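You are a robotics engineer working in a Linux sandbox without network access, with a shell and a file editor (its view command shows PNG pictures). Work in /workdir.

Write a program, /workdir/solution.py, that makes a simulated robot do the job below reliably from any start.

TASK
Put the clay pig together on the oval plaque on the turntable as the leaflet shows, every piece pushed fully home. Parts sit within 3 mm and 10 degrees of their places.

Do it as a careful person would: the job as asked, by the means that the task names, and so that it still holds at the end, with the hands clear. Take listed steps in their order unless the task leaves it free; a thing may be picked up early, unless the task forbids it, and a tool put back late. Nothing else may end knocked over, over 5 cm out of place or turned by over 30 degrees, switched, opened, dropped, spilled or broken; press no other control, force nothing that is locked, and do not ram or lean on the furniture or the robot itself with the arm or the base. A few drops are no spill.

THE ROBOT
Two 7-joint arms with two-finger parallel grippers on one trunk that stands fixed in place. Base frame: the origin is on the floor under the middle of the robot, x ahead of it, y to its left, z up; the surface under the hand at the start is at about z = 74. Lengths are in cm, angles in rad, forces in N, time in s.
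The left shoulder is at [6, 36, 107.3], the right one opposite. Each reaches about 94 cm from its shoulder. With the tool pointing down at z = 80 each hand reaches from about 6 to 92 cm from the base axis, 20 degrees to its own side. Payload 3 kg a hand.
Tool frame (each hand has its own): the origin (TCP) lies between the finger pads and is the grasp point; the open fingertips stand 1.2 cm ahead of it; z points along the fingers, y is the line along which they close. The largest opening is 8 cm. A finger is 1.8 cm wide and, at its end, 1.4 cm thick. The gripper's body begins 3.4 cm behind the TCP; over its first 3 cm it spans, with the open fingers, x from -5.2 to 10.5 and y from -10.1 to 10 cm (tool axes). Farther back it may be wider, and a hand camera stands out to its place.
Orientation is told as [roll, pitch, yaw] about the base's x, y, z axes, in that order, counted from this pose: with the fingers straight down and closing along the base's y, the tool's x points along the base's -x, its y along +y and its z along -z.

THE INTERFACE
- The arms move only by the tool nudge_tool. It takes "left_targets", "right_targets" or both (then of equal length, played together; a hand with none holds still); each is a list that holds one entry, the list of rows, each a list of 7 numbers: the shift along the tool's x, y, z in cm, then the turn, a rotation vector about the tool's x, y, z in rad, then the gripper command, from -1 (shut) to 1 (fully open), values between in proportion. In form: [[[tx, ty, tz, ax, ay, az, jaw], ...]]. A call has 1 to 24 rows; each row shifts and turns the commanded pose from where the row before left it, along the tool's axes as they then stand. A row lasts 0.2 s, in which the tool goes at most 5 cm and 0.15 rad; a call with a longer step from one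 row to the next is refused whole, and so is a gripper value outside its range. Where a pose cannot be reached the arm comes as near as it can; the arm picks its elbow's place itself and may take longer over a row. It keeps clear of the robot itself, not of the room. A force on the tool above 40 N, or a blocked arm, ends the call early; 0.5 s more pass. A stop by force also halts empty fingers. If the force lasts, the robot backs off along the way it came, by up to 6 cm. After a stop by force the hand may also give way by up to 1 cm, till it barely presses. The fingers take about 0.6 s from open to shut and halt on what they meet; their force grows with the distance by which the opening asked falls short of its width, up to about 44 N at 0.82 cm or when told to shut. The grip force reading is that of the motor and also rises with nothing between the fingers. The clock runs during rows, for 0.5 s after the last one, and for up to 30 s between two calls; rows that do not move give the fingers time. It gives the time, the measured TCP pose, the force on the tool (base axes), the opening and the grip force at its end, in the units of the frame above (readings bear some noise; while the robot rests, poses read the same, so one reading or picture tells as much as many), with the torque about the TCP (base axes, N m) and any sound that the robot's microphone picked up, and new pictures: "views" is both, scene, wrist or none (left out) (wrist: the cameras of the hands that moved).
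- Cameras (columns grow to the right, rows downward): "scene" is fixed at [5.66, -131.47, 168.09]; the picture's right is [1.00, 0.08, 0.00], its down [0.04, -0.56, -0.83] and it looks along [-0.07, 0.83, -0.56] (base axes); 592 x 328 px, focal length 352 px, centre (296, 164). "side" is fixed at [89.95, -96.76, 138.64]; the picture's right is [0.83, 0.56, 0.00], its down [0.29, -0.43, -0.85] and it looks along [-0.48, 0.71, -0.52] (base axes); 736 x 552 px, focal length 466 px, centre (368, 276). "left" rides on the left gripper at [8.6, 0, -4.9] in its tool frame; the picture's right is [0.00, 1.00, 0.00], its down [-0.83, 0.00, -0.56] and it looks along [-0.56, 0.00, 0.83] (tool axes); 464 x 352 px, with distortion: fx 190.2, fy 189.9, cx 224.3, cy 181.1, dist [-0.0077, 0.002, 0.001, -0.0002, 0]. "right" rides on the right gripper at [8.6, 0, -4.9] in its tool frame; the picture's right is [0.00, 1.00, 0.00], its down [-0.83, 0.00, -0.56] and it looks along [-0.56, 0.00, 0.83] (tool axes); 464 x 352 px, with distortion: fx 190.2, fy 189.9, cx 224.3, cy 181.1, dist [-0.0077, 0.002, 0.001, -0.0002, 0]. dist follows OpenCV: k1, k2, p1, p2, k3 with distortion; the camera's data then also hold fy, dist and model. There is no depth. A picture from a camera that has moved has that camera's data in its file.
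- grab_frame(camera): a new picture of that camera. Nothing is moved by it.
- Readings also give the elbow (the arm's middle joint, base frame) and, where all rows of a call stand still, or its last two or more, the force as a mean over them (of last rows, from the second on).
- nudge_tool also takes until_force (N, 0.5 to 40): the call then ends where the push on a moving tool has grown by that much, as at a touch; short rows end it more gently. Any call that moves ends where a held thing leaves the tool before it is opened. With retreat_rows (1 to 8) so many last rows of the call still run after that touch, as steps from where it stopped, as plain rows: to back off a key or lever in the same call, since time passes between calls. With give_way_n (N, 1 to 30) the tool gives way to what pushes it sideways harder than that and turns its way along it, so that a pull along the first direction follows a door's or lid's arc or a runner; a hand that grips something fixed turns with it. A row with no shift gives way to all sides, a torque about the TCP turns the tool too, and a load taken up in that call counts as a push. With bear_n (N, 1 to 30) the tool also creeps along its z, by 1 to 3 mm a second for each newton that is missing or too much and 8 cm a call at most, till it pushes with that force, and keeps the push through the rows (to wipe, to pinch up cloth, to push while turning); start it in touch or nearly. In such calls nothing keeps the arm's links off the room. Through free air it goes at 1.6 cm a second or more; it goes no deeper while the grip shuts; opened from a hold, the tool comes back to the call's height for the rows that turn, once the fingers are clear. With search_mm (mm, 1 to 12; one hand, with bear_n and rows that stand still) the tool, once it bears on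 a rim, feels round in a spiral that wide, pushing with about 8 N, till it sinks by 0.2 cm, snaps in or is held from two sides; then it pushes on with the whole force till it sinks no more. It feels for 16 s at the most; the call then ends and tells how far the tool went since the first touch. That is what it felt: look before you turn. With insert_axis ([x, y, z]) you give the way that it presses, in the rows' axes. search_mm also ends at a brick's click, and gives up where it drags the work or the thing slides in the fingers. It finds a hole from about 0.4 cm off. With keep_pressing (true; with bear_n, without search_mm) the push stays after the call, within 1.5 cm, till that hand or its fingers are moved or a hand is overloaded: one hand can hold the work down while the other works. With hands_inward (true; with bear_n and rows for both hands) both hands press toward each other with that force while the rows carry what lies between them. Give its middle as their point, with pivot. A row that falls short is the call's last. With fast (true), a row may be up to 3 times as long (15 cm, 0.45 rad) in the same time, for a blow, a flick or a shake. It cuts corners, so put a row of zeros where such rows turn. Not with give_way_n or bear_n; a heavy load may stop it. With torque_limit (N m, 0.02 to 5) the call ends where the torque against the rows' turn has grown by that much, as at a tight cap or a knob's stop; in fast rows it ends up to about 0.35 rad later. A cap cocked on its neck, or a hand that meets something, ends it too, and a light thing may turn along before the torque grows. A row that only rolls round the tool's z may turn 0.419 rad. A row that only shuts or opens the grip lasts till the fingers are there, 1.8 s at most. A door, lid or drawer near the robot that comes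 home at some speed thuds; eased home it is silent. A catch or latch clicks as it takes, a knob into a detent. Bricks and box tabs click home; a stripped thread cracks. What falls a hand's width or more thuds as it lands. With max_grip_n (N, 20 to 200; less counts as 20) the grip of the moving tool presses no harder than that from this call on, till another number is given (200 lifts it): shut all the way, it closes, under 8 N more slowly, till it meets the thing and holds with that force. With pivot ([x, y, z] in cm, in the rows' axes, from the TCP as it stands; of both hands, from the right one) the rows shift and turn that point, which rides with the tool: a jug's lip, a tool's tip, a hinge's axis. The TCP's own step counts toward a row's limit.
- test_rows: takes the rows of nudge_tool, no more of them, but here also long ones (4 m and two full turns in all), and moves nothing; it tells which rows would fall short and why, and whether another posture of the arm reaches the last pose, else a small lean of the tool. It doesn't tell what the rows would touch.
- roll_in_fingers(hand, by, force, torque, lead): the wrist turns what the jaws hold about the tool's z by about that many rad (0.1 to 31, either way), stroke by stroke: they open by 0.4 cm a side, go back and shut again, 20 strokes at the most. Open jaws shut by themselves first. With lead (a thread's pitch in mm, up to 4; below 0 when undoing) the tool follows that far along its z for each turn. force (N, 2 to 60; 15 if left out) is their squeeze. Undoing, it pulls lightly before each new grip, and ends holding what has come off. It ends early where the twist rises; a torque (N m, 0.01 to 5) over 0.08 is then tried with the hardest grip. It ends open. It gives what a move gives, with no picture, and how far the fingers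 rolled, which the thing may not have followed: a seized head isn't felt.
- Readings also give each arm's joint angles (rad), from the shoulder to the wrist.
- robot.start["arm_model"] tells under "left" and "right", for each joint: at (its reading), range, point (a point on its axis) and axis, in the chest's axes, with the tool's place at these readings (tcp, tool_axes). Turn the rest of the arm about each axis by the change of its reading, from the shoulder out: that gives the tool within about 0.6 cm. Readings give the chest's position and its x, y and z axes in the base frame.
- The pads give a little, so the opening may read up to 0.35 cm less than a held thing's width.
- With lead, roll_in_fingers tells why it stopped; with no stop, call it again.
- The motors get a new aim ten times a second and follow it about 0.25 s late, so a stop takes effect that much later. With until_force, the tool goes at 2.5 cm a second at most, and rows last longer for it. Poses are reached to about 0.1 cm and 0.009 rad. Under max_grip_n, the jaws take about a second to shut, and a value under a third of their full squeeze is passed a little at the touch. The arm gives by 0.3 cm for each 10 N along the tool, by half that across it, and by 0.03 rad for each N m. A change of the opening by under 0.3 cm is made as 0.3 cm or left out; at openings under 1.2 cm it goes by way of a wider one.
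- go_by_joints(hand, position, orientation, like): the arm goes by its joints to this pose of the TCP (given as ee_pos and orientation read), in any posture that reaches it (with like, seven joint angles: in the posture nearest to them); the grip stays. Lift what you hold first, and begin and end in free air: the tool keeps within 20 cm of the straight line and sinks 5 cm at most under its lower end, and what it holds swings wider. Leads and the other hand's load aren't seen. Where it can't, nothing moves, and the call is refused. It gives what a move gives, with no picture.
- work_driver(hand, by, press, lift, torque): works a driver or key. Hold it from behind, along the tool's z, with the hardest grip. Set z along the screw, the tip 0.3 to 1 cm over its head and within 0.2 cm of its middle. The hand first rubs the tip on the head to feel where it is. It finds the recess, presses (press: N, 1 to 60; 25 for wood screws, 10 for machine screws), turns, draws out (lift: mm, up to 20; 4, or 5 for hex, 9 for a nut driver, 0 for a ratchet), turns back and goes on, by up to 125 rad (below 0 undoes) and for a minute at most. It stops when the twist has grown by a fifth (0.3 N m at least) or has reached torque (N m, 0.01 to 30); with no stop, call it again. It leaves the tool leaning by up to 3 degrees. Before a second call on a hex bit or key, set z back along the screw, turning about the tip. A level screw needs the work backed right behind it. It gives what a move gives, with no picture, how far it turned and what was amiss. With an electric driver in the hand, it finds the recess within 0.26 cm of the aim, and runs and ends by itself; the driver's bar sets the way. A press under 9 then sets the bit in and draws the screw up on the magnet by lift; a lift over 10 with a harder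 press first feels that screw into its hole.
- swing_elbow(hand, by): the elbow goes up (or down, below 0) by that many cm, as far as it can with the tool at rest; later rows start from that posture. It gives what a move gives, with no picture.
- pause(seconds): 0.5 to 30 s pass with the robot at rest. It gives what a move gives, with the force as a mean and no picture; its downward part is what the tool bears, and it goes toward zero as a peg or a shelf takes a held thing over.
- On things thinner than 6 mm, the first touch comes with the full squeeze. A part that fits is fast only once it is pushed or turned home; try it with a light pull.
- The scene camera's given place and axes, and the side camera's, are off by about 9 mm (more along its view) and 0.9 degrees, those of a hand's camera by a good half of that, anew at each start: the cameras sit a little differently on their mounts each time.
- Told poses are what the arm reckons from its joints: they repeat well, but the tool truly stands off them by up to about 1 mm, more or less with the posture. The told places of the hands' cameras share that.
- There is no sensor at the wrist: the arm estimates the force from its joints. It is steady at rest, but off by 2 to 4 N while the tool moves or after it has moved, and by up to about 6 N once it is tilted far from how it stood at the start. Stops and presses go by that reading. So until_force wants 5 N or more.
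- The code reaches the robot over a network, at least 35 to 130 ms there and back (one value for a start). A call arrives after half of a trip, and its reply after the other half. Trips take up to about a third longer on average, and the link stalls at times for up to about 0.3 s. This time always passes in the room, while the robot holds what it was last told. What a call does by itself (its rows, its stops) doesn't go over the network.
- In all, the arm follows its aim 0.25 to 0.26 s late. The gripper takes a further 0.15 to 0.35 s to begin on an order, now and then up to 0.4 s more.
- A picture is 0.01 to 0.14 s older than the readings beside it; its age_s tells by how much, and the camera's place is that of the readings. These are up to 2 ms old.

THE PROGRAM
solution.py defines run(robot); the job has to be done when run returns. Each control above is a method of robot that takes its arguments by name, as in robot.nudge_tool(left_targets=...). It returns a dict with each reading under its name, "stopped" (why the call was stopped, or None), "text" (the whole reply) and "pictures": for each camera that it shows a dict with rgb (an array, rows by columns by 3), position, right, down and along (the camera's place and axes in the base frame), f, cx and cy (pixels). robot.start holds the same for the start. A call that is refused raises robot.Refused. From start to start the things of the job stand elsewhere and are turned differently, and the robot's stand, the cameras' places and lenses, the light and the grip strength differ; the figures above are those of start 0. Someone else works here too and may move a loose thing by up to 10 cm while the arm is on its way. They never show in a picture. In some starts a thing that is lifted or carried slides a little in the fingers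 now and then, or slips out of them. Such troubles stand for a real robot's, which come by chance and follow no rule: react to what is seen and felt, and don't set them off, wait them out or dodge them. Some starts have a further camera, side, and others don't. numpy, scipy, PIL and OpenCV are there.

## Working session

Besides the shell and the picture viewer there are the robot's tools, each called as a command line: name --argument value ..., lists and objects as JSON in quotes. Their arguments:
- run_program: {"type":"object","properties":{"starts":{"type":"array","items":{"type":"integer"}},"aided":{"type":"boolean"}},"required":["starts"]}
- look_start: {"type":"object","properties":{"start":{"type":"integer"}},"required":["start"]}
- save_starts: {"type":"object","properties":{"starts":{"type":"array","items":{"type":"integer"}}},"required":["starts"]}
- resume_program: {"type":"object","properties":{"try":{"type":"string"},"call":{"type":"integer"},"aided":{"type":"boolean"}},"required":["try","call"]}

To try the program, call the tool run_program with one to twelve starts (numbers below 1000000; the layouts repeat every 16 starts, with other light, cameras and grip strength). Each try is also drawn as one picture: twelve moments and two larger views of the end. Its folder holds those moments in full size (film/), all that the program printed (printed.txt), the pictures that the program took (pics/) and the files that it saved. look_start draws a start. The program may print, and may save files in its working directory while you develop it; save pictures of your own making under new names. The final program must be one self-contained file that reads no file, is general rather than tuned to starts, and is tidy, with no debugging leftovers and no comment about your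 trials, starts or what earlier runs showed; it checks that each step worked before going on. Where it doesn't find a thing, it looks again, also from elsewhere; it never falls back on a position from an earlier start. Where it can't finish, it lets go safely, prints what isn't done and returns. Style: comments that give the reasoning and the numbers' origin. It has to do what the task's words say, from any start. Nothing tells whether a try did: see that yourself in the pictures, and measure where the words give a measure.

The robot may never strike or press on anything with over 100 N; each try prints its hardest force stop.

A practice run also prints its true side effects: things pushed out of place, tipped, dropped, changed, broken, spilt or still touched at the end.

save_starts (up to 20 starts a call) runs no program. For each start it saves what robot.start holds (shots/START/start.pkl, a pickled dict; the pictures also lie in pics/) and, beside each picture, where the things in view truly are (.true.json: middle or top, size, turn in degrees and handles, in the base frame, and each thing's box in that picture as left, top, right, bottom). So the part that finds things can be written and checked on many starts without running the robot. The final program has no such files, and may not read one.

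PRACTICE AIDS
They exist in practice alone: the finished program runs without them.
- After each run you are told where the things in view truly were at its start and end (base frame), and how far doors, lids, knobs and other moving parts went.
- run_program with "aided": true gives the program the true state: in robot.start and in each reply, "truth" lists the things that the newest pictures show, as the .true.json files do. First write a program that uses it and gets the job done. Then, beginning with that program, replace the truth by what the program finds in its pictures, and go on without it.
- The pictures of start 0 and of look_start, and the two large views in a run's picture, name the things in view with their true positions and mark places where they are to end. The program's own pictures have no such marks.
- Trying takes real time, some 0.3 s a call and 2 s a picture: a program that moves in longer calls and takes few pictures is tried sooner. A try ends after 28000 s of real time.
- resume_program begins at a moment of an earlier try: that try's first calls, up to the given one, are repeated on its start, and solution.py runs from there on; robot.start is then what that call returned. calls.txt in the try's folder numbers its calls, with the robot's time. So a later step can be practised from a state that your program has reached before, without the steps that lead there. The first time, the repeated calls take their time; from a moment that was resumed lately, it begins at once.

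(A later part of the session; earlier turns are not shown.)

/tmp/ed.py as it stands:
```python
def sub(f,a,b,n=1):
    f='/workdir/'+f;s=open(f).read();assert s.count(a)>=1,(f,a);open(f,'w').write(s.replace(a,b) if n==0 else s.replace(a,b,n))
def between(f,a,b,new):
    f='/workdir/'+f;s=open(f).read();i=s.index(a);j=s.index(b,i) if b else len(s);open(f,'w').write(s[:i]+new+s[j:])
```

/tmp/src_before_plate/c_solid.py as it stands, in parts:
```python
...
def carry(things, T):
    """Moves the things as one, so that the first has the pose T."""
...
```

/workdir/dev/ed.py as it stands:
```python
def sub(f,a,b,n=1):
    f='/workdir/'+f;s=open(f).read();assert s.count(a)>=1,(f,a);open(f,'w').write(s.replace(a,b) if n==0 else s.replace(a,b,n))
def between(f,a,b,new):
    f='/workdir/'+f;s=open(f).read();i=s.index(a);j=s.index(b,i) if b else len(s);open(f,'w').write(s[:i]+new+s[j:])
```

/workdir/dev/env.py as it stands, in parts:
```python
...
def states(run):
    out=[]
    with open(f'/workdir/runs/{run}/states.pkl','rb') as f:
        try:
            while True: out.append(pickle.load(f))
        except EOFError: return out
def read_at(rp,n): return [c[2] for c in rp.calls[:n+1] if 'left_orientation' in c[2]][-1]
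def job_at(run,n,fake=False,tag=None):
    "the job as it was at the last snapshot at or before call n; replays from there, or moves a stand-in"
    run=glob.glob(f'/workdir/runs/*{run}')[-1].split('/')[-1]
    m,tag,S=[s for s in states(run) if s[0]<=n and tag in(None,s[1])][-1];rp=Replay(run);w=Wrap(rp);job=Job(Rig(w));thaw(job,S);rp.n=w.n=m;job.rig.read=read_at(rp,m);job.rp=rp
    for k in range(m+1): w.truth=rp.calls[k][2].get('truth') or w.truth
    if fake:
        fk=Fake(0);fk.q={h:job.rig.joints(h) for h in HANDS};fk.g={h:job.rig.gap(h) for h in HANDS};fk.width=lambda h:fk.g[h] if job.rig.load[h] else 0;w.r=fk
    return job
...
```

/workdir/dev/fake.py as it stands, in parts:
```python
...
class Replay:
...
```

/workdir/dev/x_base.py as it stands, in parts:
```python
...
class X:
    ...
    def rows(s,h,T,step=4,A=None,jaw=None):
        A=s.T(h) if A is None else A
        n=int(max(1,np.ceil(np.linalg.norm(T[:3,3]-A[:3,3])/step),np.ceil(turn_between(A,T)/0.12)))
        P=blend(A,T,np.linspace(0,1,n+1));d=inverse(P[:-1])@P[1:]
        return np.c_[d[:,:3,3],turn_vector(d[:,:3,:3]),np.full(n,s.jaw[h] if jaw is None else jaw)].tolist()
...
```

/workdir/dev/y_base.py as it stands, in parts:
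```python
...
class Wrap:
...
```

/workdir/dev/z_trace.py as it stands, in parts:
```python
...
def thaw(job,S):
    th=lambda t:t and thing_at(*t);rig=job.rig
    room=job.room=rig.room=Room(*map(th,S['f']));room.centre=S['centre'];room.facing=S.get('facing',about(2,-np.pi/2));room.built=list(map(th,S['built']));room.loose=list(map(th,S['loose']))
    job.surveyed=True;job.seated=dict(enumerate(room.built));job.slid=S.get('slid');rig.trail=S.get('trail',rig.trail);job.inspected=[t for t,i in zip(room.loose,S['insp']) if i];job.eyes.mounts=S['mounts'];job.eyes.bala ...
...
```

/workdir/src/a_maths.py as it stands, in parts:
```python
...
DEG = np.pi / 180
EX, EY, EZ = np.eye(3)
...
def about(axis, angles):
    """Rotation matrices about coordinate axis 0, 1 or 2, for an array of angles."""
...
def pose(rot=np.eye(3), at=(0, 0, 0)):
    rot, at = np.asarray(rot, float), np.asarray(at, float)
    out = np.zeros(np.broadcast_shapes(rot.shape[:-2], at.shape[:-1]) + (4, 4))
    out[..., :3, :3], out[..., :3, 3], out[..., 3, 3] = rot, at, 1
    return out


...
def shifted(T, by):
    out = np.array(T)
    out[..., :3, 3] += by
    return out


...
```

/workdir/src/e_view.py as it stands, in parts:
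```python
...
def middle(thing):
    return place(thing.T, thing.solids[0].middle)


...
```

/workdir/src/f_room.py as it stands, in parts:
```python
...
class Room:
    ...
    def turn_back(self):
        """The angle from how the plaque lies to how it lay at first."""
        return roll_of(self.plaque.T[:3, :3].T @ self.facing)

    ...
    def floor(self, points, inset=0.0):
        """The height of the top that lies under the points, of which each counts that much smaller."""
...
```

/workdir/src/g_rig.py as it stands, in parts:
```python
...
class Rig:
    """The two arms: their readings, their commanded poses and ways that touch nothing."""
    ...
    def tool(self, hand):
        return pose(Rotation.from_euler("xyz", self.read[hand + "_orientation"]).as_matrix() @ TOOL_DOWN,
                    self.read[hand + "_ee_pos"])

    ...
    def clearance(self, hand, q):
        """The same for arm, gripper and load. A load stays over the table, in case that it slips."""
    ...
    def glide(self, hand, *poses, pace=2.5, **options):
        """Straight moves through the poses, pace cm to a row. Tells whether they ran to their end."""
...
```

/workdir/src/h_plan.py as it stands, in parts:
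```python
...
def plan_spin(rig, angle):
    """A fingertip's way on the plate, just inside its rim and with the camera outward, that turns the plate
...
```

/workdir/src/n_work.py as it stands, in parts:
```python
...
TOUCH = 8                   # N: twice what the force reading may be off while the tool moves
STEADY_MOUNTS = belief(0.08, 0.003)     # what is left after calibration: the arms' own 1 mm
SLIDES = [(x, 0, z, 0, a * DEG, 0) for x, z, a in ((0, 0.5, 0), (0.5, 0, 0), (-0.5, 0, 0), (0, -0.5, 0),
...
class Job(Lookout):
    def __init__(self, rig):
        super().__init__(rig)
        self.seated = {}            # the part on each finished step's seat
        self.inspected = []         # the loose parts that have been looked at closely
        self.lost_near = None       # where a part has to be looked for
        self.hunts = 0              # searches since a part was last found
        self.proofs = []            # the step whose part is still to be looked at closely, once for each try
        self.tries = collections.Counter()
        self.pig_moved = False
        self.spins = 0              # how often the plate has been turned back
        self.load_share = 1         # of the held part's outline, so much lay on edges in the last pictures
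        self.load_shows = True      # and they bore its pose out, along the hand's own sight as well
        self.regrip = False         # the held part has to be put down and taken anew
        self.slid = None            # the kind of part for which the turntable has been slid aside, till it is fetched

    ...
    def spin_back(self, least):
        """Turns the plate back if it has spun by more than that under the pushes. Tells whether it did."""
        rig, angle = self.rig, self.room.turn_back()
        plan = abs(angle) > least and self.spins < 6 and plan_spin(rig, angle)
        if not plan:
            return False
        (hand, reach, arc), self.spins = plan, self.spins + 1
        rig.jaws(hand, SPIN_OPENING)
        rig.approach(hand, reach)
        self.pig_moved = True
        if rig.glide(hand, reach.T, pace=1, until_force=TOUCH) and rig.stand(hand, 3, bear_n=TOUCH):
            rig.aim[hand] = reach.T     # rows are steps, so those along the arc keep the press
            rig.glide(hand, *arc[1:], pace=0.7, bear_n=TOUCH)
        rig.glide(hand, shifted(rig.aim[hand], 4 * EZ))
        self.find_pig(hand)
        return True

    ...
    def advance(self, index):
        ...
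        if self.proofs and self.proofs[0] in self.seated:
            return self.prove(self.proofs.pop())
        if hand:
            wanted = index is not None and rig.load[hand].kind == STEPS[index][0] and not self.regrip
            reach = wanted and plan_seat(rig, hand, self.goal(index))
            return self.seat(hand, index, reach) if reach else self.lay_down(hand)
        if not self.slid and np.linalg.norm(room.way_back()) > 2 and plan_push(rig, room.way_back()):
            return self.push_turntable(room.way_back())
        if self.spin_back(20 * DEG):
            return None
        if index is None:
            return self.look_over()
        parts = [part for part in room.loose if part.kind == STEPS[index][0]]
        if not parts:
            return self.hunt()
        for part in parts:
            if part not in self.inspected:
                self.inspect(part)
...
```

```bash
cd /workdir; export OPENBLAS_NUM_THREADS=1; cat > dev/t_open.py <<'E'
exec(open('/workdir/dev/env.py').read())
res=[]
for d in sorted(glob.glob('/workdir/runs/034_*')+glob.glob('/workdir/runs/032_*')):
    run=d.split('/')[-1];S=[s for s in states(run) if s[1]=='advance'];rp=Replay(run);job=Job(Rig(Wrap(rp)))
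    for (m,_,st),nxt in zip(S,S[1:]+[(len(rp.calls),)]):
        for n in range(m+1,min(nxt[0]+1,len(rp.calls))):
            name,k,r=rp.calls[n]
            if name!='nudge_tool': continue
            h='left' if 'left_targets' in k else 'right';rows=np.array(k[h+'_targets'][0])
            if not np.any(rows[:,:6]) and rows[0,6]>-1 and not st['load'][h]:
                thaw(job,st);job.rig.read=r;g0=read_at(rp,n-1)[h+'_finger_gap'];T=job.rig.tool(h)[None]
                c=min(job.room.clearance(T,g)[0] for g in np.linspace(g0,r[h+'_finger_gap'],4))
                res.append((round(float(c),2),round(float(job.room.clearance(T,g0)[0]),2),run,n,g0,r[h+'_finger_gap'],len(job.room.built)))
            break
print(len(res));[print(x) for x in sorted(res)[:14]]
E
python3 dev/t_open.py; grep -n "pace=1, until_force" src/*.py
```

```text
449
(0.48, 0.51, '032_start134', 352, 2.29, 1.51, 6)
(0.49, 0.49, '034_start1010', 395, 2.3, 2.3, 5)
(0.51, 0.8, '032_start134', 269, 3.09, 1.51, 5)
(0.61, 0.61, '032_start131', 303, 2.3, 4.72, 5)
(0.69, 0.69, '032_start137', 280, 3.12, 3.4, 5)
(0.74, 0.74, '034_start1015', 574, 2.74, 4.65, 11)
(0.75, 0.75, '032_start130', 306, 3.13, 5.23, 5)
(0.76, 0.76, '032_start141', 239, 3.1, 3.1, 5)
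(0.79, 0.79, '034_start1011', 280, 3.1, 4.72, 5)
(0.82, 0.82, '034_start1003', 280, 3.12, 3.12, 5)
(0.85, 0.85, '034_start1014', 237, 3.12, 4.72, 5)
(0.85, 0.85, '034_start1019', 263, 3.1, 3.1, 5)
(0.93, 0.93, '034_start1008', 701, 2.76, 3.74, 11)
(0.94, 0.94, '032_start143', 531, 2.74, 3.74, 11)
src/n_work.py:81:        landed = rig.glide(hand, reach.T, pace=1, until_force=TOUCH)
src/n_work.py:158:        rig.glide(hand, shifted(rig.aim[hand], (room.floor(middle(part)) - lowest) * EZ), pace=1, until_force=TOUCH)
src/n_work.py:332:        if rig.glide(hand, plan.pick.T, pace=1, until_force=TOUCH):
src/n_work.py:388:        if rig.glide(hand, reach.T, pace=1, until_force=TOUCH):
src/n_work.py:406:        if rig.glide(hand, reach.T, pace=1, until_force=TOUCH) and rig.stand(hand, 3, bear_n=TOUCH):
```

```bash
cd /workdir; python3 - <<'E'
exec(open('dev/ed.py').read())
sub('src/n_work.py',"pace=1, until_force=TOUCH","pace=LANDING, until_force=TOUCH",0)
sub('src/n_work.py',"STEADY_MOUNTS =","LANDING = 0.3               # cm a row where a finger may touch down: the stop takes more than a row to act\nSTEADY_MOUNTS =")
sub('src/n_work.py',"""        rig.glide(hand, shifted(rig.aim[hand], (room.floor(middle(part)) - lowest) * EZ), pace=LANDING, until_force=TOUCH)
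""","""        rig.glide(hand, shifted(rig.aim[hand], (room.floor(middle(part)) - lowest) * EZ), pace=LANDING,
                  until_force=TOUCH)
""")
sub('src/n_work.py',"""        if self.spin_back(20 * DEG):
""","""        # The plate may end 30 degrees off. Only the plaque shows its turn, and that can slip on it.
        if self.spin_back((12 if index is None else 20) * DEG):
""")
E
diff -r src bak/src_033; python3 -c "
import cv2
im=cv2.imread('runs/033_start1003/film.png')[600:,640:];cv2.imwrite('v/a.png',cv2.resize(im,None,fx=1.5,fy=1.5,interpolation=cv2.INTER_CUBIC))"
```

```text
diff -r src/g_rig.py bak/src_033/g_rig.py
153,157c153
<             # No luck so far: short moves straight back out of the two ends, in which the elbow stays put,
<             # and some postures at random near those that are known.
<             for end, T in zip(nodes, arm.tool(np.array([start, goal]))):
<                 run = arm.follow(end, [shifted(T, self.dice.normal(0, 1, 3) + 2 * EZ - 5 * T[:3, 2])])
<                 nodes += [] if run is None else list(run)
---
>             # No luck so far: some postures at random near those that are known.
diff -r src/n_work.py bak/src_033/n_work.py
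5d4
< LANDING = 0.3               # cm a row where a finger may touch down: the stop takes more than a row to act
82c81
<         landed = rig.glide(hand, reach.T, pace=LANDING, until_force=TOUCH)
---
>         landed = rig.glide(hand, reach.T, pace=1, until_force=TOUCH)
159,160c158
<         rig.glide(hand, shifted(rig.aim[hand], (room.floor(middle(part)) - lowest) * EZ), pace=LANDING,
<                   until_force=TOUCH)
---
>         rig.glide(hand, shifted(rig.aim[hand], (room.floor(middle(part)) - lowest) * EZ), pace=1, until_force=TOUCH)
334c332
<         if rig.glide(hand, plan.pick.T, pace=LANDING, until_force=TOUCH):
---
>         if rig.glide(hand, plan.pick.T, pace=1, until_force=TOUCH):
390c388
<         if rig.glide(hand, reach.T, pace=LANDING, until_force=TOUCH):
---
>         if rig.glide(hand, reach.T, pace=1, until_force=TOUCH):
408c406
<         if rig.glide(hand, reach.T, pace=LANDING, until_force=TOUCH) and rig.stand(hand, 3, bear_n=TOUCH):
---
>         if rig.glide(hand, reach.T, pace=1, until_force=TOUCH) and rig.stand(hand, 3, bear_n=TOUCH):
466,467c464
<         # The plate may end 30 degrees off. Only the plaque shows its turn, and that can slip on it.
<         if self.spin_back((12 if index is None else 20) * DEG):
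---
>         if self.spin_back(20 * DEG):
diff -r src/x_run.py bak/src_033/x_run.py
0a1
> 
```

View /workdir/v/a.png

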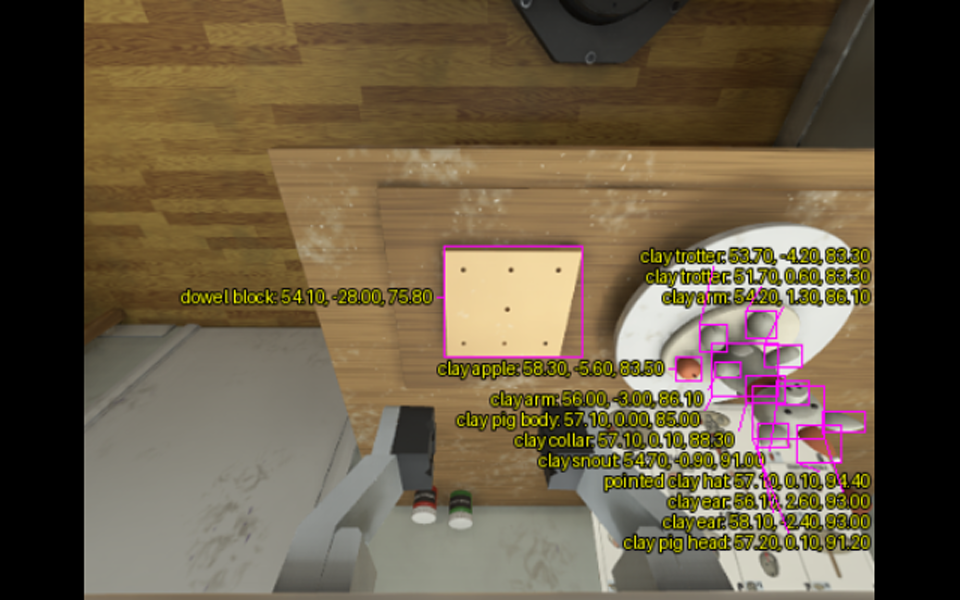

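```bash
cd /workdir; export OPENBLAS_NUM_THREADS=1; cat > dev/t_spin.py <<'E'
exec(open('/workdir/dev/env.py').read())
done=set()
for d in sorted(glob.glob('/workdir/runs/034_*')+glob.glob('/workdir/runs/032_*')):
    run=d.split('/')[-1];L=int(run.split('start')[1])%16
    if L in done: continue
    done.add(L);S=[s for s in states(run) if s[1]=='advance'][-1];job=job_at(run,S[0],fake=True,tag='advance');room=job.room;out=[]
    base=room.plaque.T.copy();c=room.turntable.T[:3,3]
    for a in (-50,-23,-13,13,23,50):
        carry([room.plaque]+room.built,pose(about(2,a*DEG),c)@shifted(base,-c))
        p=plan_spin(job.rig,room.turn_back());out.append(p and p[0][0])
    carry([room.plaque]+room.built,base)
    tr=[t for t in job.rig.robot.truth if 'plaque' in t['name'] or 'body' in t['name']]
    print(L,run,len(room.built),out,'est',round(-room.turn_back()/DEG,1),'true',[t['yaw']+90 for t in tr])
E
python3 dev/t_spin.py
```

```text
0 032_start128 13 ['r', 'l', 'l', 'l', 'l', 'l'] est 2.1 true [2.0, 1.0]
1 032_start129 13 ['r', 'r', 'r', 'r', 'r', 'r'] est 2.7 true [2.0, 2.0]
2 032_start130 13 ['r', 'r', 'r', 'r', 'r', 'r'] est -16.0 true [-16.0, -16.0]
3 032_start131 13 ['r', 'r', 'r', 'r', 'r', 'r'] est 2.5 true [3.0, 2.0]
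4 032_start132 13 ['l', 'l', 'l', 'l', 'l', 'l'] est 3.7 true [4.0, 3.0]
5 032_start133 13 ['r', 'r', 'r', 'r', 'r', 'r'] est 1.8 true [2.0, 2.0]
6 032_start134 13 ['r', 'r', 'r', 'r', 'r', 'r'] est -7.2 true [-7.0, -8.0]
7 032_start135 13 ['l', 'l', 'l', 'l', 'l', 'l'] est 6.2 true [6.0, 6.0]
8 032_start136 13 ['r', 'r', 'r', 'r', 'r', 'r'] est -0.3 true [0.0, 0.0]
9 032_start137 13 ['r', 'r', 'r', 'r', 'r', 'r'] est -2.0 true [-3.0, -2.0]
13 032_start141 13 ['r', 'r', 'r', 'r', 'r', 'r'] est 7.0 true [6.0, 7.0]
15 032_start143 13 ['l', 'l', 'l', 'l', 'l', 'l'] est 8.8 true [9.0, 9.0]
11 034_start1003 13 ['r', 'l', 'l', 'r', 'r', 'l'] est 7.3 true [7.0, 7.0]
12 034_start1004 13 ['r', 'r', 'r', 'r', 'r', 'r'] est -2.6 true [-2.0, -2.0]
```

```bash
cd /workdir; export OPENBLAS_NUM_THREADS=1; python3 - <<'E'
exec(open('dev/ed.py').read())
sub('src/n_work.py',"        self.spins = 0              # how often the plate has been turned back\n","        self.spins = collections.Counter()      # tries at turning the plate back, by the number of parts that were on\n")
sub('src/n_work.py',"self.spins < 6 and plan_spin","self.spins[len(self.seated)] < 4 and plan_spin")
sub('src/n_work.py',"""        (hand, reach, arc), self.spins = plan, self.spins + 1
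""","""        hand, reach, arc = plan
        self.spins[len(self.seated)] += 1
""")
E
grep -n "spins" src/n_work.py; cat dev/t_off.py | head -30; timeout 500 python3 dev/t_off.py 2>&1 | tail -8
```

```text
45:        self.spins = collections.Counter()      # tries at turning the plate back, by the number of parts that were on
175:        """Where the seat is. The plaque lies loose on a plate that spins, so it is fitted anew each time,
401:        plan = abs(angle) > least and self.spins[len(self.seated)] < 4 and plan_spin(rig, angle)
405:        self.spins[len(self.seated)] += 1
exec(open('/workdir/dev/env.py').read())
# dry run of the flow on the kinematic stand-in, with vision stubbed out
import os,traceback,faulthandler
faulthandler.dump_traceback_later(float(os.environ.get("LIMIT",3000)),exit=True)
install()
fit=lambda things,*a,**k:np.full((len(things),2),100.)
colour_votes=lambda *a:np.array([50.,0]);Job.find_furniture=lambda j:0;Job.settle_furniture=lambda j,v:0;Job.find_parts=lambda j,*a,**k:0;Job.survey=lambda j,**k:[];Job.follow_block=lambda j,v:0;Job.locate_pig=lambda j,v:(carry([j.room.plaque]+j.room.built,pose(j.room.facing,j.room.plaque.T[:3,3])),True)[1];read_tokens=read_nostrils=read_cleft=lambda *a:True
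f0=Job.fetch;l0=Job.lay_down
def fetch(j,p): fk.width=lambda h:p.width-.1 if h==p.hand else 0;f0(j,p)
def lay(j,h,reach=None):
    k=j.rig.load[h].kind;r0=Job.release;got=[]
    def rel(j,h,a): got.append(j.held(h).T);r0(j,h,a)
    Job.release=rel
    n=len(j.room.loose)
    try: spot=l0(j,h,reach)
    finally: Job.release=r0
    if len(j.room.loose)>n: return
    T=got[0];tilt=np.degrees(np.arccos(T[2,2]));rest=min({'trotter':(0,90,180),'snout':(90,180)}.get(k,KINDS[k].tilts[:1]),key=lambda r:abs(r-tilt));m=SHAPES[k][0].middle;c=place(T,m)
    R=turn(unit(np.cross(EZ,T[:3,2])+1e-9*EX)*(rest-tilt)*DEG)@T[:3,:3];R=frame_from(R[:,2],np.cross(R[:,2],EZ)) if k=='ear' else R
    p=thing_at(k,pose(R,c-R@m));p.T[2,3]+=j.room.floor(c)-place(p.T,skin(p))[:,2].min();j.room.loose.append(p);return spot
Job.fetch=fetch;Job.lay_down=lay;TRIES=14
for s in map(int,sys.argv[1:]):
    os.makedirs(f'/workdir/runs/000_off{s}_',exist_ok=True);sys.stdout=open(f'/workdir/runs/000_off{s}_/log.txt','w',buffering=1)
    fk=Fake(s);job=Job(Rig(Wrap(fk)));job.room=job.rig.room=true_room(s);c=time.process_time()
    for t in job.room.loose:
        if t.kind=='trotter' and abs(t.T[2,2])<.1: t.T=t.T@pose(about(2,np.pi/2))
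    try: job.work();job.finish()
    except Exception: P(traceback.format_exc())
    P('END',len(job.room.built),round(job.rig.read['t']),round(time.process_time()-c))
```

```bash
cd /workdir; export OPENBLAS_NUM_THREADS=1; (timeout 450 python3 dev/t_off.py 11 &  timeout 450 python3 dev/t_off.py 7; wait); for s in 11 7; do grep -h "Step\|Traceback\|^END" runs/000_off${s}_/log.txt; done; ./build_x e11; python3 -c "import ast;ast.parse(open('solution.py').read())"
```

```text
END 13 983 141
END 13 957 159
```

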